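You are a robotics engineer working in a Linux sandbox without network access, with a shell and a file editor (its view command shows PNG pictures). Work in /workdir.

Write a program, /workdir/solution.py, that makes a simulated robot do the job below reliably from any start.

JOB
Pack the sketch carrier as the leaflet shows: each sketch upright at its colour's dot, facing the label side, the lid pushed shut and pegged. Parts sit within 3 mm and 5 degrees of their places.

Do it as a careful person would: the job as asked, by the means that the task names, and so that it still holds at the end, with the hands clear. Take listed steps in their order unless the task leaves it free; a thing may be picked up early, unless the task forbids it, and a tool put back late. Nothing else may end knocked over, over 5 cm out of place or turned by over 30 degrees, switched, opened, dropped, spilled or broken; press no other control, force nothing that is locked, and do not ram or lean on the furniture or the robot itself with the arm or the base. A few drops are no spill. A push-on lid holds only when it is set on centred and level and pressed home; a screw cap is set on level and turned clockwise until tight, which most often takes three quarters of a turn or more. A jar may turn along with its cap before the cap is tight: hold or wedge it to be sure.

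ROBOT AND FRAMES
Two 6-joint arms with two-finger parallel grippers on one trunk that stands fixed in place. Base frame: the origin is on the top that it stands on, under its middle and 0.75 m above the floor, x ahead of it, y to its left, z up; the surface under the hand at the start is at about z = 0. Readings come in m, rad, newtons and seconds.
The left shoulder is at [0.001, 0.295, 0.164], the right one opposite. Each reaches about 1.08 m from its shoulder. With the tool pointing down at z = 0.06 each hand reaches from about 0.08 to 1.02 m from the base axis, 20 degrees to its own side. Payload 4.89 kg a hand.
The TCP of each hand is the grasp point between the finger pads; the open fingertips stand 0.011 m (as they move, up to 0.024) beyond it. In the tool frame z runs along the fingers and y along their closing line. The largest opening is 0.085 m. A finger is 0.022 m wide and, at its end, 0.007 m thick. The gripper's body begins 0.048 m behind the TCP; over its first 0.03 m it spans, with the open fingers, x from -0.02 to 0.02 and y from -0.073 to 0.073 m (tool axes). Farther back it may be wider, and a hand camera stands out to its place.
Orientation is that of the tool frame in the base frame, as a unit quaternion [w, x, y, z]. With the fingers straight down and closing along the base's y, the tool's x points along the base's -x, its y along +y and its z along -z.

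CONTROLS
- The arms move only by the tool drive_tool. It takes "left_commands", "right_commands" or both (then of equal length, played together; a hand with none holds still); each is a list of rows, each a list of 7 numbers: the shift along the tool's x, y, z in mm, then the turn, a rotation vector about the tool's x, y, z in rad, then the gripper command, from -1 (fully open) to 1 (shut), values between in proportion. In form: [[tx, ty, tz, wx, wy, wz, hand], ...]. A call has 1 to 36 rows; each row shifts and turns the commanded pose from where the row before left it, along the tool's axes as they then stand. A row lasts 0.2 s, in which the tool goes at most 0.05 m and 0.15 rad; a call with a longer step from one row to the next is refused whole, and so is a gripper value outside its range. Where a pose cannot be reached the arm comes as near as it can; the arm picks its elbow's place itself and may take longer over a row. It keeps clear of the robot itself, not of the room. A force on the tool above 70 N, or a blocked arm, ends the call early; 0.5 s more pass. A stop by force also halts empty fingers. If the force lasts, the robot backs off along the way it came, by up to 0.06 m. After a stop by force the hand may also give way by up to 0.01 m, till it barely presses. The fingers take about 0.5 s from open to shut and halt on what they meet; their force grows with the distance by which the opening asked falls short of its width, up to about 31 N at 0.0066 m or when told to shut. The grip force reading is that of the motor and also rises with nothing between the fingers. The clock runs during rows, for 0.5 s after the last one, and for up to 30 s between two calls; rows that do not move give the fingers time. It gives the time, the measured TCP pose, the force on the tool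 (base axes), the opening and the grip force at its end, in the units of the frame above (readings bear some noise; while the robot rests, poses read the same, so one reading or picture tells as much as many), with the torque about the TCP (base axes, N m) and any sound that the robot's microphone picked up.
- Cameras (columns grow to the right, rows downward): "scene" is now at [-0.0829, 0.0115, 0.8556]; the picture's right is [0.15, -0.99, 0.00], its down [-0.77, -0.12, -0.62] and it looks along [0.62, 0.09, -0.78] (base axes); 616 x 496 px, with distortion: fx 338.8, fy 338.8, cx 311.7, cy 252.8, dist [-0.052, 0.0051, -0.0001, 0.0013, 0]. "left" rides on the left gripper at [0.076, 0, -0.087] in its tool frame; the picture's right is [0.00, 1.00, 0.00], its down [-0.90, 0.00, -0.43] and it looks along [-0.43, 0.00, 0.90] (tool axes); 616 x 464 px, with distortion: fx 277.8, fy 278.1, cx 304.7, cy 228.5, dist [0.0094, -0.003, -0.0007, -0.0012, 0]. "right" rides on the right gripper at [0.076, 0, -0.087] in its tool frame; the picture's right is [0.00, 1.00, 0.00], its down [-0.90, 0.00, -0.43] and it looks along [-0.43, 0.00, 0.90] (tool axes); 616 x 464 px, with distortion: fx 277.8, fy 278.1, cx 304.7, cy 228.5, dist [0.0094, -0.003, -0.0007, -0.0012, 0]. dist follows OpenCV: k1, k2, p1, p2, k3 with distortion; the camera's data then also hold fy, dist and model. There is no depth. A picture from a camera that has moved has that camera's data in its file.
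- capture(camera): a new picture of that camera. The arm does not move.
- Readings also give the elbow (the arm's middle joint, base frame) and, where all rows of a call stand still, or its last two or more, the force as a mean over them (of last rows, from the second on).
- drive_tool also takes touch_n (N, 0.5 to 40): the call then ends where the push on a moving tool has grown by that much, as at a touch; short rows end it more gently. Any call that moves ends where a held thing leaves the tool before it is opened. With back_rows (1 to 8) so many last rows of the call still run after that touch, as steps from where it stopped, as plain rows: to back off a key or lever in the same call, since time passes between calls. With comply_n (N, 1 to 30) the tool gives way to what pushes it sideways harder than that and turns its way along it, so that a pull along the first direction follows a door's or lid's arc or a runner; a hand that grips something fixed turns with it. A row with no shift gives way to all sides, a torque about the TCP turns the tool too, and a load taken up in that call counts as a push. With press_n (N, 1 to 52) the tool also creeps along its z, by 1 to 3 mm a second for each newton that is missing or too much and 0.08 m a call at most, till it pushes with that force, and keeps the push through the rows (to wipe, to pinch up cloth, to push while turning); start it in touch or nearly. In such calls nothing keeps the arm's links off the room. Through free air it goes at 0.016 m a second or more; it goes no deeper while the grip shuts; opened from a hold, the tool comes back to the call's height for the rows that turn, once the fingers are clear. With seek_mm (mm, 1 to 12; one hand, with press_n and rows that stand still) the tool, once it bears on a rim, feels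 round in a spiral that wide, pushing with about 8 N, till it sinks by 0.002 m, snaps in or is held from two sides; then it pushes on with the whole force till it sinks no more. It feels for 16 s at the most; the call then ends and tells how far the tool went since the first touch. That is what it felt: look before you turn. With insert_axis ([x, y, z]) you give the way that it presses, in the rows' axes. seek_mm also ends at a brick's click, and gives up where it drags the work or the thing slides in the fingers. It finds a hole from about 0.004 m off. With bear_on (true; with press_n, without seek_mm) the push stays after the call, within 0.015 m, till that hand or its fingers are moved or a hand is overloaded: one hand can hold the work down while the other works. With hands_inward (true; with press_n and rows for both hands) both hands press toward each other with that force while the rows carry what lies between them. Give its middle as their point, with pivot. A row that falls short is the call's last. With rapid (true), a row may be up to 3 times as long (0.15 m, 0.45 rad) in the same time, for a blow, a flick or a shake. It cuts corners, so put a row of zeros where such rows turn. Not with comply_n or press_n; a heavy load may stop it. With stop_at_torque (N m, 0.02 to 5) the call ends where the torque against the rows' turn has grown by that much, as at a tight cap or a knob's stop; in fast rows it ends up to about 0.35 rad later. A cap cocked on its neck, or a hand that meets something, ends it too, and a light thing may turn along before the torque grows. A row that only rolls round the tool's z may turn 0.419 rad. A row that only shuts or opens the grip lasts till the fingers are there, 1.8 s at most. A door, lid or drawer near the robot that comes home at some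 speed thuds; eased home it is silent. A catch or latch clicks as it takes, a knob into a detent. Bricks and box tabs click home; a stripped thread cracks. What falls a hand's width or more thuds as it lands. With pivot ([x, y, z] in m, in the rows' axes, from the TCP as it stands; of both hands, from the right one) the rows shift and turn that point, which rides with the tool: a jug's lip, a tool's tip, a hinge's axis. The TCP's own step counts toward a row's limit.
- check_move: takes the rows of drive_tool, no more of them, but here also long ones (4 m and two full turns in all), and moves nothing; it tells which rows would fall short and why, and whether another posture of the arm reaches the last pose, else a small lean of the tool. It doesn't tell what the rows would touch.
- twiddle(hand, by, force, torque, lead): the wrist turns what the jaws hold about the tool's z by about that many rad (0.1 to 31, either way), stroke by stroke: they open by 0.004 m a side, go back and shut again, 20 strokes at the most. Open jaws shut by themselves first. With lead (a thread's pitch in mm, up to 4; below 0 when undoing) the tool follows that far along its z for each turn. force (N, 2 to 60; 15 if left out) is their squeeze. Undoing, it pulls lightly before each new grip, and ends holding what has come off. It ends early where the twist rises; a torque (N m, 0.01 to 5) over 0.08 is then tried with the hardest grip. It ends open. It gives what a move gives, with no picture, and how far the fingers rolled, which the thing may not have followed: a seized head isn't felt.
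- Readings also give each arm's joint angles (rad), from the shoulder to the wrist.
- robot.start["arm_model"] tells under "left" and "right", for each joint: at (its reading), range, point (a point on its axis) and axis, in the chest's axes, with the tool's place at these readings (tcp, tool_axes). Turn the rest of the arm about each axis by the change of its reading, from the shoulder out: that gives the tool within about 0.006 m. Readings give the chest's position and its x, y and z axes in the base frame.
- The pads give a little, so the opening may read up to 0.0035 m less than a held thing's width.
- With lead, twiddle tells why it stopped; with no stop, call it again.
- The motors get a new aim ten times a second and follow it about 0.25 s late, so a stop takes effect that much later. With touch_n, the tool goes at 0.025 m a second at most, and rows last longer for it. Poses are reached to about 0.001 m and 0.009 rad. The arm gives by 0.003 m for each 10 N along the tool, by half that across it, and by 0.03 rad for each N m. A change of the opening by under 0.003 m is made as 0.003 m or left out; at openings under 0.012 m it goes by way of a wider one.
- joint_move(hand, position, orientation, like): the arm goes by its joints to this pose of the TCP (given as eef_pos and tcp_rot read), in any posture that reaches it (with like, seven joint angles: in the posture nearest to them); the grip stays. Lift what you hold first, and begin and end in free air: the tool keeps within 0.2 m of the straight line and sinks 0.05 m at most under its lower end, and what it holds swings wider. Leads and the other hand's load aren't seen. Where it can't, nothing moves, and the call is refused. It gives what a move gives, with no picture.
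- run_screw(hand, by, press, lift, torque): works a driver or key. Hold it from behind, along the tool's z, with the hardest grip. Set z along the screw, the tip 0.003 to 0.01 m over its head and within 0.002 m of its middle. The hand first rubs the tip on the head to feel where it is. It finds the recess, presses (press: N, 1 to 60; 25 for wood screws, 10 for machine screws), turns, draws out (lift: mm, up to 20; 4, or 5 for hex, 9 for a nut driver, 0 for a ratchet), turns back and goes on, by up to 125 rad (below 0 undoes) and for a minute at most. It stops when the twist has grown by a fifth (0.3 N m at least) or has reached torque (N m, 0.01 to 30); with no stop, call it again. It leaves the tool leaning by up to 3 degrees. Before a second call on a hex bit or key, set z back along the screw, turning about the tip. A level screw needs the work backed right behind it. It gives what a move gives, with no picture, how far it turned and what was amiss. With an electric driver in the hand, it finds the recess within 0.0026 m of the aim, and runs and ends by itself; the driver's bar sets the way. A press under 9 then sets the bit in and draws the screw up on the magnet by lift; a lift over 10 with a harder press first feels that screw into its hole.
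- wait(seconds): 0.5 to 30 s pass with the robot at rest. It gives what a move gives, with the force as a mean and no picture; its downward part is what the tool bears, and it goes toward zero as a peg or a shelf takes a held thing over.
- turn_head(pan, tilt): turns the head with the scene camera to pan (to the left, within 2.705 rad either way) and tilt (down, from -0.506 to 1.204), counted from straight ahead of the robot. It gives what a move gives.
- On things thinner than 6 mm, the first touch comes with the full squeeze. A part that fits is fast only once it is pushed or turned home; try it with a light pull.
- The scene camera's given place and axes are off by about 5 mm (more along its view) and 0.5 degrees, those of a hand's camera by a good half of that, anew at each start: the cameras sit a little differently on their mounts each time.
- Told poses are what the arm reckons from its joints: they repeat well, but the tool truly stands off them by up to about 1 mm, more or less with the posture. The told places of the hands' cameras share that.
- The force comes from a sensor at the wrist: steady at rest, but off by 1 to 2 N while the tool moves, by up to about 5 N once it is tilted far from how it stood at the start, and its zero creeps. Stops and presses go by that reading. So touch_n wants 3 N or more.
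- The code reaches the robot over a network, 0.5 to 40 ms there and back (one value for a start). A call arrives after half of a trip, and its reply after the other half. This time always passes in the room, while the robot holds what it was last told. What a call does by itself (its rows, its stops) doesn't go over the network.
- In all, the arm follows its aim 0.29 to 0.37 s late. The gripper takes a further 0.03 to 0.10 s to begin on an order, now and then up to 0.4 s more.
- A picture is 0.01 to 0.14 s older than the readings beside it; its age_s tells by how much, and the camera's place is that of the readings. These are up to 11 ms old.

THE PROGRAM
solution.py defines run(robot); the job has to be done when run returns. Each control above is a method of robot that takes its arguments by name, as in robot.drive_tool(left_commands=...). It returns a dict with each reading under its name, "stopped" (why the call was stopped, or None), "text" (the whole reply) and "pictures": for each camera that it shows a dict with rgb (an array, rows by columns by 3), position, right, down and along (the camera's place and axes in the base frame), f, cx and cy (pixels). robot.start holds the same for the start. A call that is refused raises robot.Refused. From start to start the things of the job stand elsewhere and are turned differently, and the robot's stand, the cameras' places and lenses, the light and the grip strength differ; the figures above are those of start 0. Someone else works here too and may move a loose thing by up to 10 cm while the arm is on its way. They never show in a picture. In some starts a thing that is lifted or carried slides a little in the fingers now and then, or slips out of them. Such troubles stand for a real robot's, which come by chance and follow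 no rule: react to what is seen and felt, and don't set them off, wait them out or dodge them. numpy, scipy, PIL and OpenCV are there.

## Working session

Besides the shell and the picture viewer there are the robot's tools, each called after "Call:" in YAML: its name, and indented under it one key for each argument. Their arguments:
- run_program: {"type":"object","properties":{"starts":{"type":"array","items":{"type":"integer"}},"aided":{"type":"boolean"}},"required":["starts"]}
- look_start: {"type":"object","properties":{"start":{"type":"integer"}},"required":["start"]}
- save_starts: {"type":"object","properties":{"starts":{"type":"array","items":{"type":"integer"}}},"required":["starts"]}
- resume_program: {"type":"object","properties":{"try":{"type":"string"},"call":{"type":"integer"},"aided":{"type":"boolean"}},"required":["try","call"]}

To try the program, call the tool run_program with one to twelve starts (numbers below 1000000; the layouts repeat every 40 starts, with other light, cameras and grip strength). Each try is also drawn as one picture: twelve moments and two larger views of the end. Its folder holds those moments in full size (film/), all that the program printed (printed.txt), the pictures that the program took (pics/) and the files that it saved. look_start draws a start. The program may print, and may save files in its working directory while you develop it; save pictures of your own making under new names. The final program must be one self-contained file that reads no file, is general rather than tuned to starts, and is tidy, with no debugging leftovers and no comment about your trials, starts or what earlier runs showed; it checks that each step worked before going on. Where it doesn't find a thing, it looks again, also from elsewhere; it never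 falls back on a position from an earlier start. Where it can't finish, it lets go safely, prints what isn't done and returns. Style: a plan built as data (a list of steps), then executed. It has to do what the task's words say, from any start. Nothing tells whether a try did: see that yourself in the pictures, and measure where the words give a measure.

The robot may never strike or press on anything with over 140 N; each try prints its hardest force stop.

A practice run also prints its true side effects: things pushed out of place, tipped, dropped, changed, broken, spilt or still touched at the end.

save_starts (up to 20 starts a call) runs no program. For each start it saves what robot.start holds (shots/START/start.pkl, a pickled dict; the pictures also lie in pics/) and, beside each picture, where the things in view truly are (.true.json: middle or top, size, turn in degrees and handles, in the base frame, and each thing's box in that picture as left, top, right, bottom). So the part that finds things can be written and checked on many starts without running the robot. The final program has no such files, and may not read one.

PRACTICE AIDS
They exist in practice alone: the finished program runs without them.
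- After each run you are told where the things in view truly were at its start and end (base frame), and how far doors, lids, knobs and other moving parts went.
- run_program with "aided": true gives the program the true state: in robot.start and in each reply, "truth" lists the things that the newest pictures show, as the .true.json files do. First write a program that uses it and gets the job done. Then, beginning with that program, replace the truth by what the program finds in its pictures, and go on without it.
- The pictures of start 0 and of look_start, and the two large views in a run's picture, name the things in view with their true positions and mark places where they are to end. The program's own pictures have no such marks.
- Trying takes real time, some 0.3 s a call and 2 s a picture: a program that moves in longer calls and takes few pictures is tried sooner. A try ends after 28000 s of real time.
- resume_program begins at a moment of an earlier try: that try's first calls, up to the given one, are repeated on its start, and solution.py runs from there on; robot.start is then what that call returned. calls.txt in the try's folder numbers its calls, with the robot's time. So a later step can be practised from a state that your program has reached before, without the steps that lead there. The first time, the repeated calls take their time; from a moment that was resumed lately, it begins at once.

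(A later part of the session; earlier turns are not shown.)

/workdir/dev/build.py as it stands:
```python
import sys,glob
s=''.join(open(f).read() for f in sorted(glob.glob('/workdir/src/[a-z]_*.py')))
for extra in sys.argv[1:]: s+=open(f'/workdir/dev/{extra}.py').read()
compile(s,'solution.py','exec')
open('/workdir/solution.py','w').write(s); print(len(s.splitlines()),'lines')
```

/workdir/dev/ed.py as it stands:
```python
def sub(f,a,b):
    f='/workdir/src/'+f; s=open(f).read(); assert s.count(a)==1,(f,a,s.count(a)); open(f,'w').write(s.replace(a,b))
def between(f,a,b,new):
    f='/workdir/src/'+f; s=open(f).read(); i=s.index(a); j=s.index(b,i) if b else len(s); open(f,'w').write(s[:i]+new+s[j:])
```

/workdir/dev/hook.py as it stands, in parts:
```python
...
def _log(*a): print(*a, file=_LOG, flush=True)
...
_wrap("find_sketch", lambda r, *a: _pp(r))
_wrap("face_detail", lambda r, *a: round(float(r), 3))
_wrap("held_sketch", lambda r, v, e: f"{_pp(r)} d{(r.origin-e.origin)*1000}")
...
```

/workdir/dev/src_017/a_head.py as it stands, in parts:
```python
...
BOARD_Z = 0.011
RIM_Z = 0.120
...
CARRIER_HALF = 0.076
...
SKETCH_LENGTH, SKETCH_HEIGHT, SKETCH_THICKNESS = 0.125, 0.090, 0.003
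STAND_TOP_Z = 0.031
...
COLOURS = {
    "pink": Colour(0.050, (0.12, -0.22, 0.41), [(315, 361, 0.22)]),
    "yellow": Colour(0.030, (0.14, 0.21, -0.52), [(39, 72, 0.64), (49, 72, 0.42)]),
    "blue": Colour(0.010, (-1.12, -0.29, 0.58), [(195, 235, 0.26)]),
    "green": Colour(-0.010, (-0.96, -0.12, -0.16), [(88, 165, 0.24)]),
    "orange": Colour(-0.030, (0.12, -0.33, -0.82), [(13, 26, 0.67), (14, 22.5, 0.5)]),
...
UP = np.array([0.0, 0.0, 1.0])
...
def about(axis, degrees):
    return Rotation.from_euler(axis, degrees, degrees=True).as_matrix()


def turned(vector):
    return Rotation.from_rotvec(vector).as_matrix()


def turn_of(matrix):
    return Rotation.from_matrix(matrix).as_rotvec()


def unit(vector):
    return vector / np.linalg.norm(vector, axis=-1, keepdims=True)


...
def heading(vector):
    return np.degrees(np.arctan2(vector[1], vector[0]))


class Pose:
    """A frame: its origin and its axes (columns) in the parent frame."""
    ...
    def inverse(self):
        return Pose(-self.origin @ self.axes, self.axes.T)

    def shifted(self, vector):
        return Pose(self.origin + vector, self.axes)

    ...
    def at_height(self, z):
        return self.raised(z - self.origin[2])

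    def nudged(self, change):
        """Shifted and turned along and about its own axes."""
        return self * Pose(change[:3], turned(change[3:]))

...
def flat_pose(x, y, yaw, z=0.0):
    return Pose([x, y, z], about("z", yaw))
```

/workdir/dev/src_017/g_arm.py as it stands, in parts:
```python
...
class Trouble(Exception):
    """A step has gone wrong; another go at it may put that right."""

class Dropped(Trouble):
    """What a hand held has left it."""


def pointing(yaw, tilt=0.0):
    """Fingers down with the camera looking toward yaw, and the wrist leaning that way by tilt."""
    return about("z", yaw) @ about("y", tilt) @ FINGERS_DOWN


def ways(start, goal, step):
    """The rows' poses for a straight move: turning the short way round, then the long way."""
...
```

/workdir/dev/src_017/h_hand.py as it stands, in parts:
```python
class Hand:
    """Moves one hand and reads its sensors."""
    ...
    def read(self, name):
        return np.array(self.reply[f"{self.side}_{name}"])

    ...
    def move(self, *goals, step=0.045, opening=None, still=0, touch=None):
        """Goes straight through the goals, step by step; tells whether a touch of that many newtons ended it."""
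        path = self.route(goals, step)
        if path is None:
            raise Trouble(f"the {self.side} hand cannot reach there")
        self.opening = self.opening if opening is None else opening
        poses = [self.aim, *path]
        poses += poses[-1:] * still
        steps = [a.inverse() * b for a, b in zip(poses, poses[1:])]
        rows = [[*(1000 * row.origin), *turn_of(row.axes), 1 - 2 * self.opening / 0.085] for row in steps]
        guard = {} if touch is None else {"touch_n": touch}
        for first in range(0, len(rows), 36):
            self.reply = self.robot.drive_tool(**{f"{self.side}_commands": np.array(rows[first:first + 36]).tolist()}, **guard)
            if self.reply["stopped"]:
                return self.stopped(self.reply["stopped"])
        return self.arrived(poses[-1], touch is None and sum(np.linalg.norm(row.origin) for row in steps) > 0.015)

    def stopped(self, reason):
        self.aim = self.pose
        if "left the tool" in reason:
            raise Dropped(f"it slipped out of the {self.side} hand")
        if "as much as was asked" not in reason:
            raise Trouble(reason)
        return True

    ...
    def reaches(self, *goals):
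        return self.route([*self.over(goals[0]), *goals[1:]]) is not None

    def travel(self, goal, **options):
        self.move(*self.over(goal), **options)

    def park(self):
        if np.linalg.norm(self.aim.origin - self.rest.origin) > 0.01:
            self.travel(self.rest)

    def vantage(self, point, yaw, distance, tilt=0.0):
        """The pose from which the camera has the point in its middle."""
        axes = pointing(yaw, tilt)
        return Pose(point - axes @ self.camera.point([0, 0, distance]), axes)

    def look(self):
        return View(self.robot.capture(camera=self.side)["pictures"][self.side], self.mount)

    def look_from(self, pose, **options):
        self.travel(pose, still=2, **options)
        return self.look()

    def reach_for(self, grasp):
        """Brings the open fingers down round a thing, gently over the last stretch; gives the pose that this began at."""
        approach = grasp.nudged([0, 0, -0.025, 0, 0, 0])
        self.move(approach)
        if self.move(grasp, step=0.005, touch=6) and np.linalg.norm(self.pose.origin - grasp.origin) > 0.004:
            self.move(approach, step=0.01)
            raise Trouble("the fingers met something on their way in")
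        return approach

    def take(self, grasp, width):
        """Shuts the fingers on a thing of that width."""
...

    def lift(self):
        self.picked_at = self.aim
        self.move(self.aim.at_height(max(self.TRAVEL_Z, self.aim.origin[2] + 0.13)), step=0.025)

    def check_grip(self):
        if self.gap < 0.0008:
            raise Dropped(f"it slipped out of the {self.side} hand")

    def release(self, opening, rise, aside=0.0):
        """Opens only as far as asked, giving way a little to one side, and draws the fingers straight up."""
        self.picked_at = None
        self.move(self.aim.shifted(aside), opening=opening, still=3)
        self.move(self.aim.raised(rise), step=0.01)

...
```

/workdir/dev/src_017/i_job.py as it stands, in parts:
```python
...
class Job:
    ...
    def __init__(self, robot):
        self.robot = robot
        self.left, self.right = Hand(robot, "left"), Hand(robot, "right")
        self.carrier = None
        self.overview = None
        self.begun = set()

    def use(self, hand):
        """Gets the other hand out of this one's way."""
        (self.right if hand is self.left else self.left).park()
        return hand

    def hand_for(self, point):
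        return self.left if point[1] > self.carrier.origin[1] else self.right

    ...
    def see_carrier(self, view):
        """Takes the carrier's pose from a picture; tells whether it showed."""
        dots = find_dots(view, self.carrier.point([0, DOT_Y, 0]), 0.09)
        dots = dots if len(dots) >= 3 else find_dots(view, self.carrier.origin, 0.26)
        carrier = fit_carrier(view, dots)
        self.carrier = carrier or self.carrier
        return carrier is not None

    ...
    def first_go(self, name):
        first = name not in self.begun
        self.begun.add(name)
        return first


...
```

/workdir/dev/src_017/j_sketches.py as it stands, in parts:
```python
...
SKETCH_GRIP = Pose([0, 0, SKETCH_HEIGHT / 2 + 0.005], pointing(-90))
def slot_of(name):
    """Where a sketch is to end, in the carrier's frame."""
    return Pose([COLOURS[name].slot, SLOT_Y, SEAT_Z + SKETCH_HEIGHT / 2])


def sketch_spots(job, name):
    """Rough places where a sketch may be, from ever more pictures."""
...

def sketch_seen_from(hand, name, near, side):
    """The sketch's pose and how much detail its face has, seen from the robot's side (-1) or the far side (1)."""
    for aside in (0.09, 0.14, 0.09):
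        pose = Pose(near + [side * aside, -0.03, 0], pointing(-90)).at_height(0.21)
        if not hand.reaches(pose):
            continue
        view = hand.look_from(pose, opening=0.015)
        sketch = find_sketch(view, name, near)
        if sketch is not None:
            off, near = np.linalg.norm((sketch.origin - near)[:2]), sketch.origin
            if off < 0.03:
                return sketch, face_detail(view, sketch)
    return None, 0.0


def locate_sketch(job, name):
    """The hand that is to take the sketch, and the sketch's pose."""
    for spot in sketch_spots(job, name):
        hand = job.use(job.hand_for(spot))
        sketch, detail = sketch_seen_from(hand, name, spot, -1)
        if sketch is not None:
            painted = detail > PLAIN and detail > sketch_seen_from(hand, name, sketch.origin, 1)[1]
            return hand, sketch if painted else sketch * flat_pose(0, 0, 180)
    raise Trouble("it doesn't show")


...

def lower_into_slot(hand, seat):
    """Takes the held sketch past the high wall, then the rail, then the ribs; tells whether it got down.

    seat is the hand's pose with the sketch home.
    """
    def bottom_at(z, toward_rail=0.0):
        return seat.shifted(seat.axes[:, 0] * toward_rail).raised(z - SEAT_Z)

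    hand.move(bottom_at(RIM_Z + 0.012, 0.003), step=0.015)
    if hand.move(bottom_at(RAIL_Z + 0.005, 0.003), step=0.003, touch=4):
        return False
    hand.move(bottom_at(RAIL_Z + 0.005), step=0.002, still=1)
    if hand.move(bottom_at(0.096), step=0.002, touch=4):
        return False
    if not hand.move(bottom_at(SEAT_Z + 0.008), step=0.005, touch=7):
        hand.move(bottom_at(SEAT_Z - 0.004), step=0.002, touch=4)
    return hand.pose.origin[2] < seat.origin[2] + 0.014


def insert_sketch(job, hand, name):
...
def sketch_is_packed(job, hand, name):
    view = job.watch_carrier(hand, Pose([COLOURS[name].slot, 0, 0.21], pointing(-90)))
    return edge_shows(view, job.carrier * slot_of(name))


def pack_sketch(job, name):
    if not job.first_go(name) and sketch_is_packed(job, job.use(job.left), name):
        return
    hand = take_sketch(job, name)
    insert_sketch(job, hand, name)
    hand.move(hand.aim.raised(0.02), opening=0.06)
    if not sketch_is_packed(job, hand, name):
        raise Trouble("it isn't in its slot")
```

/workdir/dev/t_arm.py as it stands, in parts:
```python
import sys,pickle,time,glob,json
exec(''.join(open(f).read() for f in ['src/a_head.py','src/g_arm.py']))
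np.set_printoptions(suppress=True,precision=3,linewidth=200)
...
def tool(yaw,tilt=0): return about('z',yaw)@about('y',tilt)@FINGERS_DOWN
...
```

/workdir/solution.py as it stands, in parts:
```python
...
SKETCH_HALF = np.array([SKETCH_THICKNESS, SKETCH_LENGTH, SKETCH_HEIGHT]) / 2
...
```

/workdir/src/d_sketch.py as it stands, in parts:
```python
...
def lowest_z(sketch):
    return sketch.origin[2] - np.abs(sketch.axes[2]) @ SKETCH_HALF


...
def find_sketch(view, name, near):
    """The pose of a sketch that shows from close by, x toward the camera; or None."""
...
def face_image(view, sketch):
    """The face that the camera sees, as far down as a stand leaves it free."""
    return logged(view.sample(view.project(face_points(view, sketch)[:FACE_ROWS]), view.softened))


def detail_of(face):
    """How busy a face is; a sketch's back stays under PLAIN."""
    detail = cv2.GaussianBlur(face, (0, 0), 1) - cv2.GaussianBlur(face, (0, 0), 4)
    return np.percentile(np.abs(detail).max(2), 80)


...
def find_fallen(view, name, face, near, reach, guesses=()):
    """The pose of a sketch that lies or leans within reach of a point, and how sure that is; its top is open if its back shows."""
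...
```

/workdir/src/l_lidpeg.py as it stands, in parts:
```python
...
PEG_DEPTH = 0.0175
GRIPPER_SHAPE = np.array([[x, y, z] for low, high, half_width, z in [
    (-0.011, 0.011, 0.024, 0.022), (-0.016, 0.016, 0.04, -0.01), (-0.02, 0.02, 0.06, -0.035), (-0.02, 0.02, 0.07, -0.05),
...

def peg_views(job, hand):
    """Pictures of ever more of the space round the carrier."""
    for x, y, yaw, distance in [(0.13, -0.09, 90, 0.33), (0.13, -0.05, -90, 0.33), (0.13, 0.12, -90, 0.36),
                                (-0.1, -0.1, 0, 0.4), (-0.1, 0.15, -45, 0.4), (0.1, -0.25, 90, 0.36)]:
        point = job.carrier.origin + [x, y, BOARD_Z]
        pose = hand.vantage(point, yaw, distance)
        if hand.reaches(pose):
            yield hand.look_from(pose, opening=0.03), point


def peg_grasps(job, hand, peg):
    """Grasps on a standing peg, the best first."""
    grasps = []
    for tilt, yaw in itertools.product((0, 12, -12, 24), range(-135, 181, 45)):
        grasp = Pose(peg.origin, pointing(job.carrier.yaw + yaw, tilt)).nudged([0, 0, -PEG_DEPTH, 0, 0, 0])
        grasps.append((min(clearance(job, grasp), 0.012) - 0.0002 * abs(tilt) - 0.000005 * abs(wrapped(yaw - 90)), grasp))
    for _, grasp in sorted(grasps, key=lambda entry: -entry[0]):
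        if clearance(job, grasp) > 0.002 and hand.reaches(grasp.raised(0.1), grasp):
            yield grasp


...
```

View /workdir/dev/m.png

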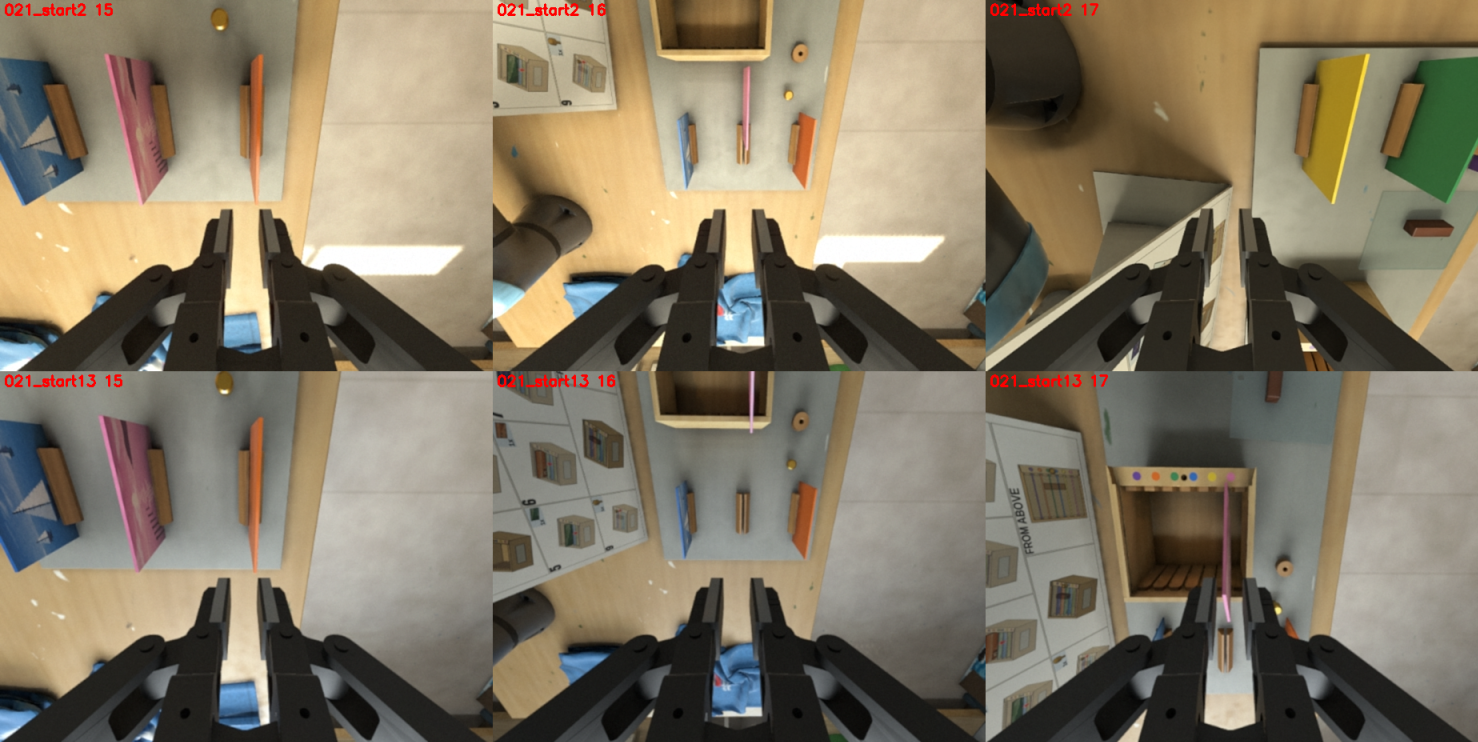

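```bash
cd /workdir/src; mv m_plan.py n_plan.py; mv l_lidpeg.py m_lidpeg.py; mv j_sketches.py k_sketches.py
cat > j_room.py <<'E'


# ---------------------------------------------------------------- keeping clear of things

def box_points(pose, half, spacing=0.007):
    grid = np.meshgrid(*(np.linspace(-size, size, 2 + int(2 * size / spacing)) for size in half))
    return pose.point(np.stack(grid, -1).reshape(-1, 3))


def carrier_points(job):
    wall = Pose([CARRIER_HALF - 0.003, 0, (RIM_Z + BOARD_Z) / 2])
    half = [0.003, CARRIER_HALF, (RIM_Z - BOARD_Z) / 2]
    return np.concatenate([box_points(job.carrier * flat_pose(0, 0, yaw) * wall, half) for yaw in (0, 90, 180, 270)])


def obstacle_points(job, name):
    """Points on the carrier, the leaflet, the stands and all sketches but the named one."""
    leaflet = Pose(job.carrier.origin + [-0.18, 0.03, 0.135], about("y", -17))
    points = [carrier_points(job), box_points(leaflet, [0, 0.27, 0.14], 0.02)]
    for other, stand in job.stands.items():
        points.append(box_points(stand.at_height(STAND_TOP_Z - 0.005), [0.012, 0.035, 0.005]))
        if other != name:
            points.append(box_points(job.carrier * slot_of(other) if other in job.packed else stand, SKETCH_HALF * [0, 1, 1]))
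    return np.concatenate(points)


def finger_reach(opening):
    """How far the fingertips stand beyond the TCP."""
    return 0.024 - 0.013 * (opening / 0.085) ** 2


def gripper_boxes(opening):
    """The middles and half sizes of boxes round the fingers, their links, the body, the wrist and the camera."""
    tip, half = finger_reach(opening), opening / 2
    x, width, length, first, last = np.array([
        (0, 0.011, half + 0.008, tip - 0.03, tip), (0, 0.012, half + 0.018, tip - 0.043, tip - 0.03),
        (0, 0.02, half + 0.032, tip - 0.065, tip - 0.043), (0, 0.02, min(half + 0.042, 0.073), tip - 0.08, tip - 0.065),
        (0, 0.02, 0.067, -0.095, tip - 0.08), (0, 0.04, 0.043, -0.16, -0.063), (0, 0.06, 0.06, -0.34, -0.16),
        (0.07, 0.026, 0.03, -0.125, -0.075)]).T
    return np.c_[x, 0 * x, (first + last) / 2], np.c_[width, length, (last - first) / 2]


def gripper_points(tool, opening):
    return np.concatenate([box_points(tool * Pose(middle), half, 0.015) for middle, half in zip(*gripper_boxes(opening))])


def clearance(points, tool, opening):
    """How far the gripper would be from the points."""
    local = tool.inverse().point(points)
    return min((np.abs(local - middle) - half).max(1).min() for middle, half in zip(*gripper_boxes(opening)))


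def lowest_gripper_z(tool, opening):
    middles, halves = gripper_boxes(opening)
    return (tool.point(middles)[:, 2] - halves @ np.abs(tool.axes[2])).min()
E
cat > l_fallen.py <<'E'


# ---------------------------------------------------------------- picking up a fallen sketch
# Its edges are counted in quarter turns from the picture's top.

SURE = 0.68
SLANTS = [(0, 0.016), (15, 0.014), (25, 0.012), (35, 0.011), (45, 0.009)]
Pinch = namedtuple("Pinch", "merit pose opening")


def edge_frame(sketch, edge):
    """The frame in the middle of an edge, with z pointing away from the sketch."""
    return sketch * Pose(np.zeros(3), about("x", 90 * edge)) * Pose(UP * SKETCH_HALF[2 - edge % 2])


def turned_up(sketch):
    return sketch if sketch.axes[2, 0] > 0 else sketch * flat_pose(0, 0, 180)


def fallen_spots(job, name):
    """Rough poses of a dropped sketch, from pictures of ever more of the space that it may have got to."""
    stand = job.stands[name].origin
    for share, lean in [(0.3, [0, 0]), (0.9, [0, 0]), (0.3, [0.5, 0]), (0.3, [-0.5, 0]), (-0.3, [0, 0]), (0.5, [0, 0.6]), (0.5, [0, -0.6]), (1.6, [0, 0])]:
        point = stand + share * (job.carrier.origin - stand)
        hand = job.use(job.hand_for(point))
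        pose = hand.facing(point, [*lean, 1], 0.4)
        if pose is not None:
            view = hand.look_from(pose, opening=0.015)
            job.see_carrier(view)
            sketch, sureness = find_fallen(view, name, job.faces[name], point, 0.22)
            if sureness > 0.5:
                yield sketch


def sight_fallen(job, name, sketch, obstacles):
    """The sketch's pose from two close looks that agree; or None."""
    hand, fits = job.use(job.hand_for(sketch.origin)), []
    for aside in [(0, 0), (0.6, 0), (-0.6, 0), (0, 0.6), (0, -0.6)]:
        pose = hand.facing(sketch.origin, turned_up(sketch).axes[:, 0] + [*aside, 1], 0.25)
        if pose is None or clearance(obstacles, pose, 0.015) < 0.015:
            continue
        seen, sureness = find_fallen(hand.look_from(pose, opening=0.015), name, job.faces[name], sketch.origin, 0.06, [sketch])
        if sureness < SURE:
            continue
        sketch = turned_up(seen)
        for earlier in fits:
            misses = [earlier.inverse() * sketch * Pose(np.zeros(3), about("x", turn)) for turn in (0, 180)]
            for miss in misses:
                if np.linalg.norm(miss.origin) < 0.005 and np.linalg.norm(turn_of(miss.axes)) < 0.12:
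                    return earlier.nudged(np.r_[miss.origin, turn_of(miss.axes)] / 2)
        fits.append(sketch)
    return None


def pinches(sketch, obstacles):
    """Ways to get one finger under a raised edge and the other over it, with the tool steeper than the sketch."""
    for edge, offset, (slant, depth) in itertools.product(range(4), (0, 0.6, -0.6, 0.3, -0.3), SLANTS):
        wedge = depth * np.tan(np.radians(slant))
        opening = wedge + SKETCH_THICKNESS + 0.011
        frame = edge_frame(sketch, edge) * Pose([0, offset * 1.2 * SKETCH_HALF[1 + edge % 2], 0], about("y", slant))
        for yaw in (-90, 90) if frame.axes[2, 2] > 0.5 else ():
            pose = frame * Pose([wedge / 2, 0, finger_reach(opening) - depth], pointing(yaw))
            room = min(lowest_gripper_z(pose, opening) - BOARD_Z, 0.008)
            room = min(room, clearance(obstacles, pose, opening)) if room > 0.002 else room
            if room > 0.002:
                yield Pinch(room - 0.00012 * slant - 0.002 * abs(offset), pose, opening)


def pinch_and_lift(job, hand, pinch, helper=None):
    job.tried.append(pinch.pose)
    hand.travel(pinch.pose.nudged([0, 0, -0.05, 0, 0, 0]), opening=pinch.opening)
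    hand.reach_for(pinch.pose)
    hand.move(opening=0.0, still=4)
    if helper is not None:
        helper.release(0.085, 0.06)
        helper.park()
    hand.check_grip()
    hand.lift(0.3)
    hand.check_grip()


def untried(job, pinch):
    return pinch.merit - 0.01 * sum(np.linalg.norm(pinch.pose.origin - pose.origin) < 0.012 for pose in job.tried)


def pinch_raised_edge(job, sketch, obstacles):
    """Picks up a sketch that has an edge off the board; gives the hand, or None if no finger fits under it."""
    for pinch in sorted(pinches(sketch, obstacles), key=lambda pinch: -untried(job, pinch)):
        nearer = job.hand_for(pinch.pose.point([0, 0, -0.2]))
        for hand in (nearer, job.other(nearer)):
            if hand.reaches(pinch.pose.nudged([0, 0, -0.05, 0, 0, 0]), pinch.pose):
                pinch_and_lift(job, job.use(hand), pinch)
                return hand
    return None


def swung(sketch, edge, degrees):
    """The motion that raises an edge of a lying sketch, with the opposite edge as the hinge."""
    hinge = edge_frame(sketch, edge) * Pose([-SKETCH_HALF[0], 0, -2 * SKETCH_HALF[2 - edge % 2]])
    return hinge * Pose(np.zeros(3), about("y", degrees)) * hinge.inverse()


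def tiltings(sketch, obstacles):
    """Ways for one hand to raise an edge of a lying sketch, each with a pinch for the other hand."""
    for edge, offset, yaw in itertools.product(range(4), (-0.02, 0.02), (0, 180)):
        frame = edge_frame(sketch, edge) * Pose([SKETCH_HALF[0], offset, -0.0405], about("y", 89))
        press, swing = frame * Pose(UP * finger_reach(0.085), pointing(yaw + 90)), swung(sketch, edge, 25)
        room = min(clearance(obstacles, pose, 0.085) for pose in (press, swing * press))
        if room > 0.002:
            for pinch in pinches(swing * sketch, np.r_[obstacles, gripper_points(swing * press, 0.085)]):
                yield edge, press, pinch._replace(merit=pinch.merit + min(room, 0.008))


def tilt_and_pinch(job, sketch, obstacles):
    """Picks up a sketch that lies flat; gives the hand, or None if there is no room.

    One hand presses a finger on it and the other finger against an edge, and so tips it up for the other hand.
    """
    for edge, press, pinch in sorted(tiltings(sketch, obstacles), key=lambda tilting: -untried(job, tilting[2])):
        raised = swung(sketch, edge, 25) * press
        helper = job.left if (raised.point([0, 0, -0.3]) - pinch.pose.point([0, 0, -0.3]))[1] > 0 else job.right
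        hand = job.other(helper)
        if not (helper.reaches(press.raised(0.05), press, raised) and hand.reaches(pinch.pose.nudged([0, 0, -0.05, 0, 0, 0]), pinch.pose)):
            continue
        job.use(helper).travel(press.raised(0.05), opening=0.085)
        helper.move(press.raised(0.012), step=0.015)
        if not helper.move(press.raised(-0.015), step=0.002, touch=5) or helper.pose.origin[2] > press.origin[2] + 0.006:
            raise Trouble("the finger doesn't find it")
        felt = Pose(UP * (helper.pose.origin[2] - press.origin[2]))
        helper.move(felt * press.raised(-0.001), opening=0.079, still=3)
        helper.move(*(felt * swung(sketch, edge, angle) * press.raised(-0.001) for angle in range(5, 26, 5)), step=0.006, opening=0.075)
        pinch_and_lift(job, hand, pinch._replace(pose=felt * pinch.pose), helper)
        return hand
    return None


def held_out(job, hand, held, yaw):
    """The pose in which a hand holds a sketch out to the other one."""
    axes = pointing(yaw, 45 * np.sign(yaw * hand.rest.origin[1]))
    return Pose(job.carrier.origin + [0.03, 0.18, 0.2] - axes @ held.origin, axes)


def inspect_held(job, hand, name, held):
    """The sketch's pose in the hand's frame, from a look at its painted face by the other hand's camera."""
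    other = job.other(hand)
    for lean, yaw in itertools.product((0.45, 0.1), (-90, 90)):
        hand.travel(held_out(job, hand, held, yaw))
        hand.check_grip()
        guess = hand.pose * held
        view = other.look_from(other.facing(guess.origin, [-1, lean * np.sign(other.rest.origin[1]), 0.9], 0.25), opening=0.015)
        other.move(other.aim.shifted([0, 0.1 * np.sign(other.rest.origin[1]), 0.06]))
        sketch, sureness = find_fallen(view, name, job.faces[name], guess.origin, 0.06, [guess])
        if sureness > SURE and sketch.axes[0, 0] < 0:
            eye, seen = hand.pose.inverse().point(view.pose.origin), hand.pose.inverse() * sketch
            normal, top = np.sign(seen.axes[:, 0]) * [0, 1, 0], unit(seen.axes[:, 2] * [1, 0, 1])
            return Pose(eye + (seen.origin - eye) * eye[1] / (eye - seen.origin)[1], np.c_[normal, np.cross(top, normal), top])
    raise Trouble("its painted face doesn't show")


def hand_over(job, hand, held):
    """Passes a sketch on, to be taken by its top edge or else by a side; gives the new grip's edge and the sketch's pose in it."""
    other, offers = job.other(hand), []
    for yaw, edge in itertools.product((-90, 90), range(4)):
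        pose = held_out(job, hand, held, yaw)
        frame = edge_frame(pose * held, edge)
        if frame.axes[:, 2] @ unit(UP + [0, np.sign(other.rest.origin[1]), 0]) > 0.7:
            offers.append((min(edge, 4 - edge), pose, frame * Pose(-UP * SKETCH_HALF[2]) * SKETCH_GRIP))
    turns, pose, grasp = min(offers, key=lambda offer: offer[0])
    hand.travel(pose)
    other.travel(grasp.nudged([0, 0, -0.06, 0, 0, 0]), opening=0.03)
    hand.check_grip()
    other.take(grasp, SKETCH_THICKNESS)
    other.picked_at = grasp.raised(BOARD_Z - lowest_z(pose * held))
    hand.release(0.03, 0.06)
    hand.park()
    other.check_grip()
    return turns, grasp.inverse() * pose * held


def take_fallen(job, name):
    """Picks up a dropped sketch and passes it from hand to hand till one has it by its top edge."""
    for other in COLOURS:
        if other not in job.stands:
            with contextlib.suppress(Trouble):
                job.stands[other] = sight_standing(job, other, sketch_spots(job, other))[1]
    for rough in fallen_spots(job, name):
        obstacles = obstacle_points(job, name)
        obstacles = obstacles[np.linalg.norm(obstacles - rough.origin, axis=1) < 0.35]
        sketch = sight_fallen(job, name, rough, obstacles)
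        if sketch is not None:
            break
    else:
        raise Trouble("it doesn't show")
    hand = pinch_raised_edge(job, sketch, obstacles) or tilt_and_pinch(job, sketch, obstacles)
    if hand is None:
        raise Trouble("there is no room for the fingers round it")
    gripped = hand.picked_at.inverse() * sketch
    normal = np.sign(gripped.axes[:, 0]) * [0, 1, 0]
    swing = turned(np.cross(gripped.axes[:, 0], normal) / np.sinc(np.arccos(min(gripped.axes[:, 0] @ normal, 1)) / np.pi))
    pads = Pose([0, 0, finger_reach(0) - 0.006])
    held = pads * Pose(np.zeros(3), swing) * pads.inverse() * gripped
    for _ in range(4):
        turns, held = hand_over(job, hand, inspect_held(job, hand, name, held))
        hand = job.other(hand)
        if turns == 0:
            hand.picked_at = job.stands[name] * SKETCH_GRIP
            return hand
    raise Trouble("it can't be turned upright")
E
cd ..; cat > dev/e1.py <<'E'
exec(open('/workdir/dev/ed.py').read())
between('k_sketches.py','def sketch_seen_from','def lower_into_slot','''def beside(point, aside):
    return Pose(point + [aside, -0.03, 0], pointing(-90)).at_height(0.21)


def sight_standing(job, name, spots):
    """A close picture of a sketch that stands at one of the spots, and its pose with x toward the robot."""
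    for near in spots:
        hand = job.use(job.hand_for(near))
        for aside in (-0.09, -0.14, -0.09):
            if not hand.reaches(beside(near, aside)):
                continue
            view = hand.look_from(beside(near, aside), opening=0.015)
            sketch = find_sketch(view, name, near)
            if sketch is not None and sketch.axes[2, 2] > 0.9:
                off, near = np.linalg.norm((sketch.origin - near)[:2]), sketch.origin
                if off < 0.03:
                    return view, sketch
    raise Unseen("it doesn't show")


def locate_standing(job, name):
    """The pose of a sketch in its stand; at first sight, its painted face is sought on both sides and noted."""
    known = name in job.faces
    view, sketch = sight_standing(job, name, [job.stands[name].origin] if known else sketch_spots(job, name))
    ways_round = [sketch, sketch * flat_pose(0, 0, 180)]
    if not known:
        faces = [face_image(side, sketch) for side in (view, job.hand_for(sketch.origin).look_from(beside(sketch.origin, 0.1)))]
        painted = np.argmax([detail_of(face) for face in faces])
        job.faces[name], job.stands[name] = faces[painted], ways_round[painted]
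    return max(ways_round, key=lambda pose: pose.axes[:, 0] @ job.stands[name].axes[:, 0])


def take_standing(job, name):
    sketch = locate_standing(job, name)
    hand, grasp = job.use(job.hand_for(sketch.origin)), sketch * SKETCH_GRIP
    if abs(sketch.axes[2, 0]) < 0.07:
        pinch = grasp.point([0, 0, 0.015])
        grasp = Pose(pinch, about("z", sketch.yaw) @ about("x", np.degrees(np.arcsin(sketch.axes[2, 1])))) * Pose(0.015 * UP, SKETCH_GRIP.axes)
    hand.travel(grasp.nudged([0, 0, -0.06, 0, 0, 0]), opening=0.04)
    hand.take(grasp, SKETCH_THICKNESS)
    hand.lift()
    return hand


def take_sketch(job, name):
    try:
        return take_standing(job, name)
    except Unseen:
        if name not in job.faces:
            raise
    return take_fallen(job, name)


''')
between('k_sketches.py','def pack_sketch',None,'''def pack_sketch(job, name):
    if job.first_go(name) or not sketch_is_packed(job, job.use(job.left), name):
        hand = take_sketch(job, name)
        insert_sketch(job, hand, name)
        hand.move(hand.aim.raised(0.02), opening=0.06)
        if not sketch_is_packed(job, hand, name):
            raise Trouble("it isn't in its slot")
    job.packed.add(name)
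''')
sub('g_arm.py','''class Dropped(Trouble):
    """What a hand held has left it."""
''','''class Unseen(Trouble):
    """A thing isn't where it was looked for."""
''')
sub('h_hand.py','''            raise Dropped(f"it slipped out of the {self.side} hand")
        if "as''','''            raise Trouble(f"it slipped out of the {self.side} hand")
        if "as''')
sub('h_hand.py','raise Dropped(','raise Trouble(')
between('h_hand.py','    def vantage','    def look(self)','''    def vantage(self, point, yaw, distance, tilt=0.0, above=0.0):
        """The pose from which the camera has the point in its middle, or above that by a share of the distance."""
        axes = pointing(yaw, tilt)
        return Pose(point - axes @ self.camera.point([0, -above * distance, distance]), axes)

    def facing(self, point, toward, distance):
        """A pose from which the camera, standing toward that side of the point, sees it clear of the fingers; or None."""
        toward = unit(np.array(toward, float))
        yaw, tilt = heading(toward) if toward[2] < 0.999 else 90, np.degrees(np.arccos(toward[2]))
        poses = [self.vantage(point, yaw + turn, distance, sign * tilt, 0.38) for turn, sign in ((180, -1), (0, 1))]
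        return next((pose for pose in poses if self.reaches(pose)), None)

''')
sub('h_hand.py','''    def lift(self):
        self.picked_at = self.aim
        self.move(self.aim.at_height(max(self.TRAVEL_Z, self.aim.origin[2] + 0.13)), step=0.025)''','''    def lift(self, height=TRAVEL_Z):
        self.picked_at = self.aim
        self.move(self.aim.at_height(max(height, self.aim.origin[2] + 0.13)), step=0.025)''')
sub('h_hand.py','''and draws the fingers straight up."""''','''and draws the fingers straight back."""''')
sub('h_hand.py','self.move(self.aim.raised(rise), step=0.01)','self.move(self.aim.backed(rise), step=0.01)')
sub('h_hand.py','grasp.nudged([0, 0, -0.025, 0, 0, 0])','grasp.backed(0.025)')
sub('a_head.py','''    def nudged(self''','''    def backed(self, distance):
        return self * Pose(-UP * distance)

    def nudged(self''')
sub('i_job.py','''        self.begun = set()

    def use(self, hand):
        """Gets the other hand out of this one's way."""
        (self.right if hand is self.left else self.left).park()
''','''        self.stands, self.faces = {}, {}
        self.begun, self.packed, self.tried = set(), set(), []

    def other(self, hand):
        return self.right if hand is self.left else self.left

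    def use(self, hand):
        """Gets the other hand out of this one's way."""
        self.other(hand).park()
''')
between('m_lidpeg.py','GRIPPER_SHAPE =','def peg_views','\n\n')
sub('m_lidpeg.py','''    grasps = []
    for tilt, yaw''','''    grasps, carrier = [], carrier_points(job)
    for tilt, yaw''')
sub('m_lidpeg.py','min(clearance(job, grasp), 0.012)','min(clearance(carrier, grasp, 0.03), 0.015)')
sub('m_lidpeg.py','clearance(job, grasp) > 0.002','clearance(carrier, grasp, 0.03) > 0.003')
import re,glob
for f in glob.glob('/workdir/src/*.py'):
    s=open(f).read(); t=re.sub(r'\.nudged\(\[0, 0, -([\w.]+), 0, 0, 0\]\)',r'.backed(\1)',s); open(f,'w').write(t)
E
python3 dev/e1.py; sed -i 's/_wrap("face_detail", lambda r, \*a: round(float(r), 3))/_wrap("find_fallen", lambda r, *a: f"{r[1]:.2f} {_pp(r[0])} " + (f"n{r[0].axes[:,0]*100} top{r[0].axes[:,2]*100}" if r[0] else ""))\n_wrap("sight_fallen", lambda r, *a: _pp(r))\n_wrap("inspect_held", lambda r, j, h, n, g: f"{r.origin*1000} top{r.axes[:,2]*100} guess {g.origin*1000} {g.axes[:,2]*100}")/' dev/hook.py; python3 dev/build.py hook; grep -n "backed" src/*.py | wc -l
```

```text
1794 lines
9
```

```bash
cd /workdir; cat > dev/exp_inject.py <<'E'

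def _carry_and_drop(h, goals, steps, share):
    poses = [h.aim]
    for g, s in zip(goals, steps):
        poses += next(ways(poses[-1], g, s))
    n = max(3, int(round(share * (len(poses) - 1))))
    poses = poses[:n + 3]
    rows = []
    for i, (a, b) in enumerate(zip(poses, poses[1:])):
        r = a.inverse() * b
        rows.append([*(1000 * r.origin), *turn_of(r.axes), 1.0 if i < n else 0.75])
    rows += [[0] * 6 + [0.75]] * 3
    h.reply = h.robot.drive_tool(**{f"{h.side}_commands": np.array(rows, float).tolist()})
    h.aim, h.opening, h.picked_at = h.pose, 0.02, None
    return n, len(poses)
_old_take = take_standing
_DROPPED = set(); _RNG = []
def take_standing(job, name):
    if name in _DROPPED: return _old_take(job, name)
    if not _RNG: _RNG.append(np.random.default_rng(int(abs(job.left.mount[0]) * 1e9)))
    old = Hand.lift
    def lift(h, *a):
        _DROPPED.add(name)
        hover = job.carrier * slot_of(name).shifted([0, -0.010, 0.128]) * SKETCH_GRIP
        _log("DROP", name, _carry_and_drop(h, [h.aim.at_height(0.24), hover], [0.025, 0.045], _RNG[0].uniform(0.45, 0.85)))
        raise Trouble("injected drop")
    Hand.lift = lift
    try: return _old_take(job, name)
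    finally: Hand.lift = old
_old_print = print
def print(*a): _old_print(*a); _log("PRINT", *a)
PLAN = [s for s in PLAN if "lid" not in s.what]
_oc = carry_out
def carry_out(job, step):
    ok = _oc(job, step); _log("RESULT", step.what, ok)
    if not ok and step.action is pack_sketch: return True
    return ok
E
python3 dev/build.py hook exp_inject; cat > dev/lg.py <<'E'
import sys,re
# lg.py run [pattern]: condensed log
pat=sys.argv[2] if len(sys.argv)>2 else r'=====|DROP|PRINT|RESULT|find_fallen|sight_fallen|inspect_held'
for i,l in enumerate(open(f'/workdir/runs/{sys.argv[1]}/log.txt')):
    if re.search(pat,l): print(i,re.sub(r' +',' ',l.rstrip())[:230])
E
```

```text
1831 lines
```

Call:
run_program:
  starts: [2]
  aided: true

```text
start 2: the program crashed; ended at 0 s after 0 calls; force stops 0; side effects: none; picture: runs/022_start2/film.png
truly, at the start (base frame, m): pink sea sketch middle [0.511, -0.22, 0.056], turned 90.0 degrees; yellow sea sketch middle [0.401, 0.355, 0.056], turned 90.0 degrees; blue sea sketch middle [0.401, -0.22, 0.056], turned 90.0 degrees; green sea sketch middle [0.511, 0.355, 0.056], turned 90.0 degrees; orange sea sketch middle [0.621, -0.22, 0.056], turned 90.0 degrees; purple sea sketch middle [0.621, 0.355, 0.056], turned 90.0 degrees; sliding lid middle [0.588, 0.186, 0.023], turned 90.0 degrees; locking peg middle [0.589, -0.125, 0.027], turned 112.0 degrees; sketch carrier middle [0.465, 0.006, 0.065], turned 90.0 degrees; sketch carrier work board middle [0.5, 0.05, 0.015], turned 90.0 degrees; sketch carrier leaflet middle [0.189, 0.066, 0.133], turned 84.0 degrees
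truly, at the end (base frame, m): pink sea sketch middle [0.511, -0.22, 0.056], turned 90.0 degrees; yellow sea sketch middle [0.401, 0.355, 0.056], turned 90.0 degrees; blue sea sketch middle [0.401, -0.22, 0.056], turned 90.0 degrees; green sea sketch middle [0.511, 0.355, 0.056], turned 90.0 degrees; orange sea sketch middle [0.621, -0.22, 0.056], turned 90.0 degrees; purple sea sketch middle [0.621, 0.355, 0.056], turned 90.0 degrees; sliding lid middle [0.588, 0.186, 0.023], turned 90.0 degrees; locking peg middle [0.589, -0.125, 0.027], turned 112.0 degrees; sketch carrier middle [0.465, 0.006, 0.065], turned 90.0 degrees; sketch carrier work board middle [0.5, 0.05, 0.015], turned 90.0 degrees; sketch carrier leaflet middle [0.189, 0.066, 0.133], turned 84.0 degrees
Traceback (most recent call last):
  File "solution.py", line 1793, in run
    _old_run(_Spy(robot))
    ~~~~~~~~^^^^^^^^^^^^^
  File "solution.py", line 1726, in run
    if not carry_out(job, step):
           ~~~~~~~~~^^^^^^^^^^^
  File "solution.py", line 1829, in carry_out
    ok = _oc(job, step); _log("RESULT", step.what, ok)
  File "solution.py", line 1790, in carry_out
    _log("=====", step.what); return _old_carry(job, step)
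    ~~~~^^^^^^^^^^^^^^^^^^^^
  File "solution.py", line 1737, in _log
    def _log(*a): print(*a, file=_LOG, flush=True)
                  ~~~~~^^^^^^^^^^^^^^^^^^^^^^^^^^^
TypeError: print() got an unexpected keyword argument 'file'
```

```bash
cd /workdir; python3 - <<'E'
s=open('dev/hook.py').read()
s=s.replace('def _log(*a): print(*a, file=_LOG, flush=True)','_old_print = print\ndef _log(*a): _old_print(*a, file=_LOG, flush=True)\ndef print(*a): _old_print(*a); _log("PRINT", *a)')
open('dev/hook.py','w').write(s)
s=open('dev/exp_inject.py').read()
s=s.replace('_old_print = print\ndef print(*a): _old_print(*a); _log("PRINT", *a)\n','')
open('dev/exp_inject.py','w').write(s)
E
python3 dev/build.py hook exp_inject; python3 -m pyflakes solution.py 2>&1 | head
```

```text
1831 lines
python3.13: No module named pyflakes
```

Call:
run_program:
  starts: [2]
  aided: true

```text
start 2: the program ran to its end; ended at 802 s after 363 calls; force stops 1, the hardest at 70 N; side effects: none; picture: runs/023_start2/film.png
truly, at the start (base frame, m): pink sea sketch middle [0.511, -0.22, 0.056], turned 90.0 degrees; yellow sea sketch middle [0.401, 0.355, 0.056], turned 90.0 degrees; blue sea sketch middle [0.401, -0.22, 0.056], turned 90.0 degrees; green sea sketch middle [0.511, 0.355, 0.056], turned 90.0 degrees; orange sea sketch middle [0.621, -0.22, 0.056], turned 90.0 degrees; purple sea sketch middle [0.621, 0.355, 0.056], turned 90.0 degrees; sliding lid middle [0.588, 0.186, 0.023], turned 90.0 degrees; locking peg middle [0.589, -0.125, 0.027], turned 112.0 degrees; sketch carrier middle [0.465, 0.006, 0.065], turned 90.0 degrees; sketch carrier work board middle [0.5, 0.05, 0.015], turned 90.0 degrees; sketch carrier leaflet middle [0.189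, 0.066, 0.133], turned 84.0 degrees
truly, at the end (base frame, m): pink sea sketch middle [0.568, -0.161, 0.021], turned 90.0 degrees; yellow sea sketch middle [0.398, 0.355, 0.056], turned 90.0 degrees; blue sea sketch middle [0.475, 0.0, 0.062], turned 90.0 degrees; green sea sketch middle [0.449, 0.246, 0.012], turned 92.0 degrees; orange sea sketch middle [0.533, -0.172, 0.03], turned 94.0 degrees; purple sea sketch middle [0.445, 0.283, 0.024], turned -97.0 degrees; sliding lid middle [0.588, 0.186, 0.023], turned 90.0 degrees; sketch carrier leaflet middle [0.203, 0.068, 0.133], turned 80.0 degrees
pack the pink sketch: injected drop
pack the pink sketch: the left hand fell short
pack the pink sketch: the right hand cannot reach there
pack the pink sketch: the right hand cannot reach there
pack the yellow sketch: the right hand cannot reach there
pack the yellow sketch: the right hand cannot reach there
pack the yellow sketch: the right hand cannot reach there
pack the yellow sketch: the right hand cannot reach there
pack the blue sketch: injected drop
pack the green sketch: injected drop
pack the green sketch: it slipped out of the right hand
pack the green sketch: it slipped out of the right hand
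pack the green sketch: stopped in row 33 (left hand): the force on the tool passed its limit at 70 N (the readings are from after the stop); the commanded pose is now the measured one
pack the orange sketch: injected drop
pack the orange sketch: the left hand fell short
pack the orange sketch: the left hand fell short
pack the orange sketch: there is no room for the fingers round it
pack the purple sketch: injected drop
pack the purple sketch: it slipped out of the left hand
pack the purple sketch: it slipped out of the left hand
pack the purple sketch: it slipped out of the left hand
The carrier is packed, shut and pegged.
```

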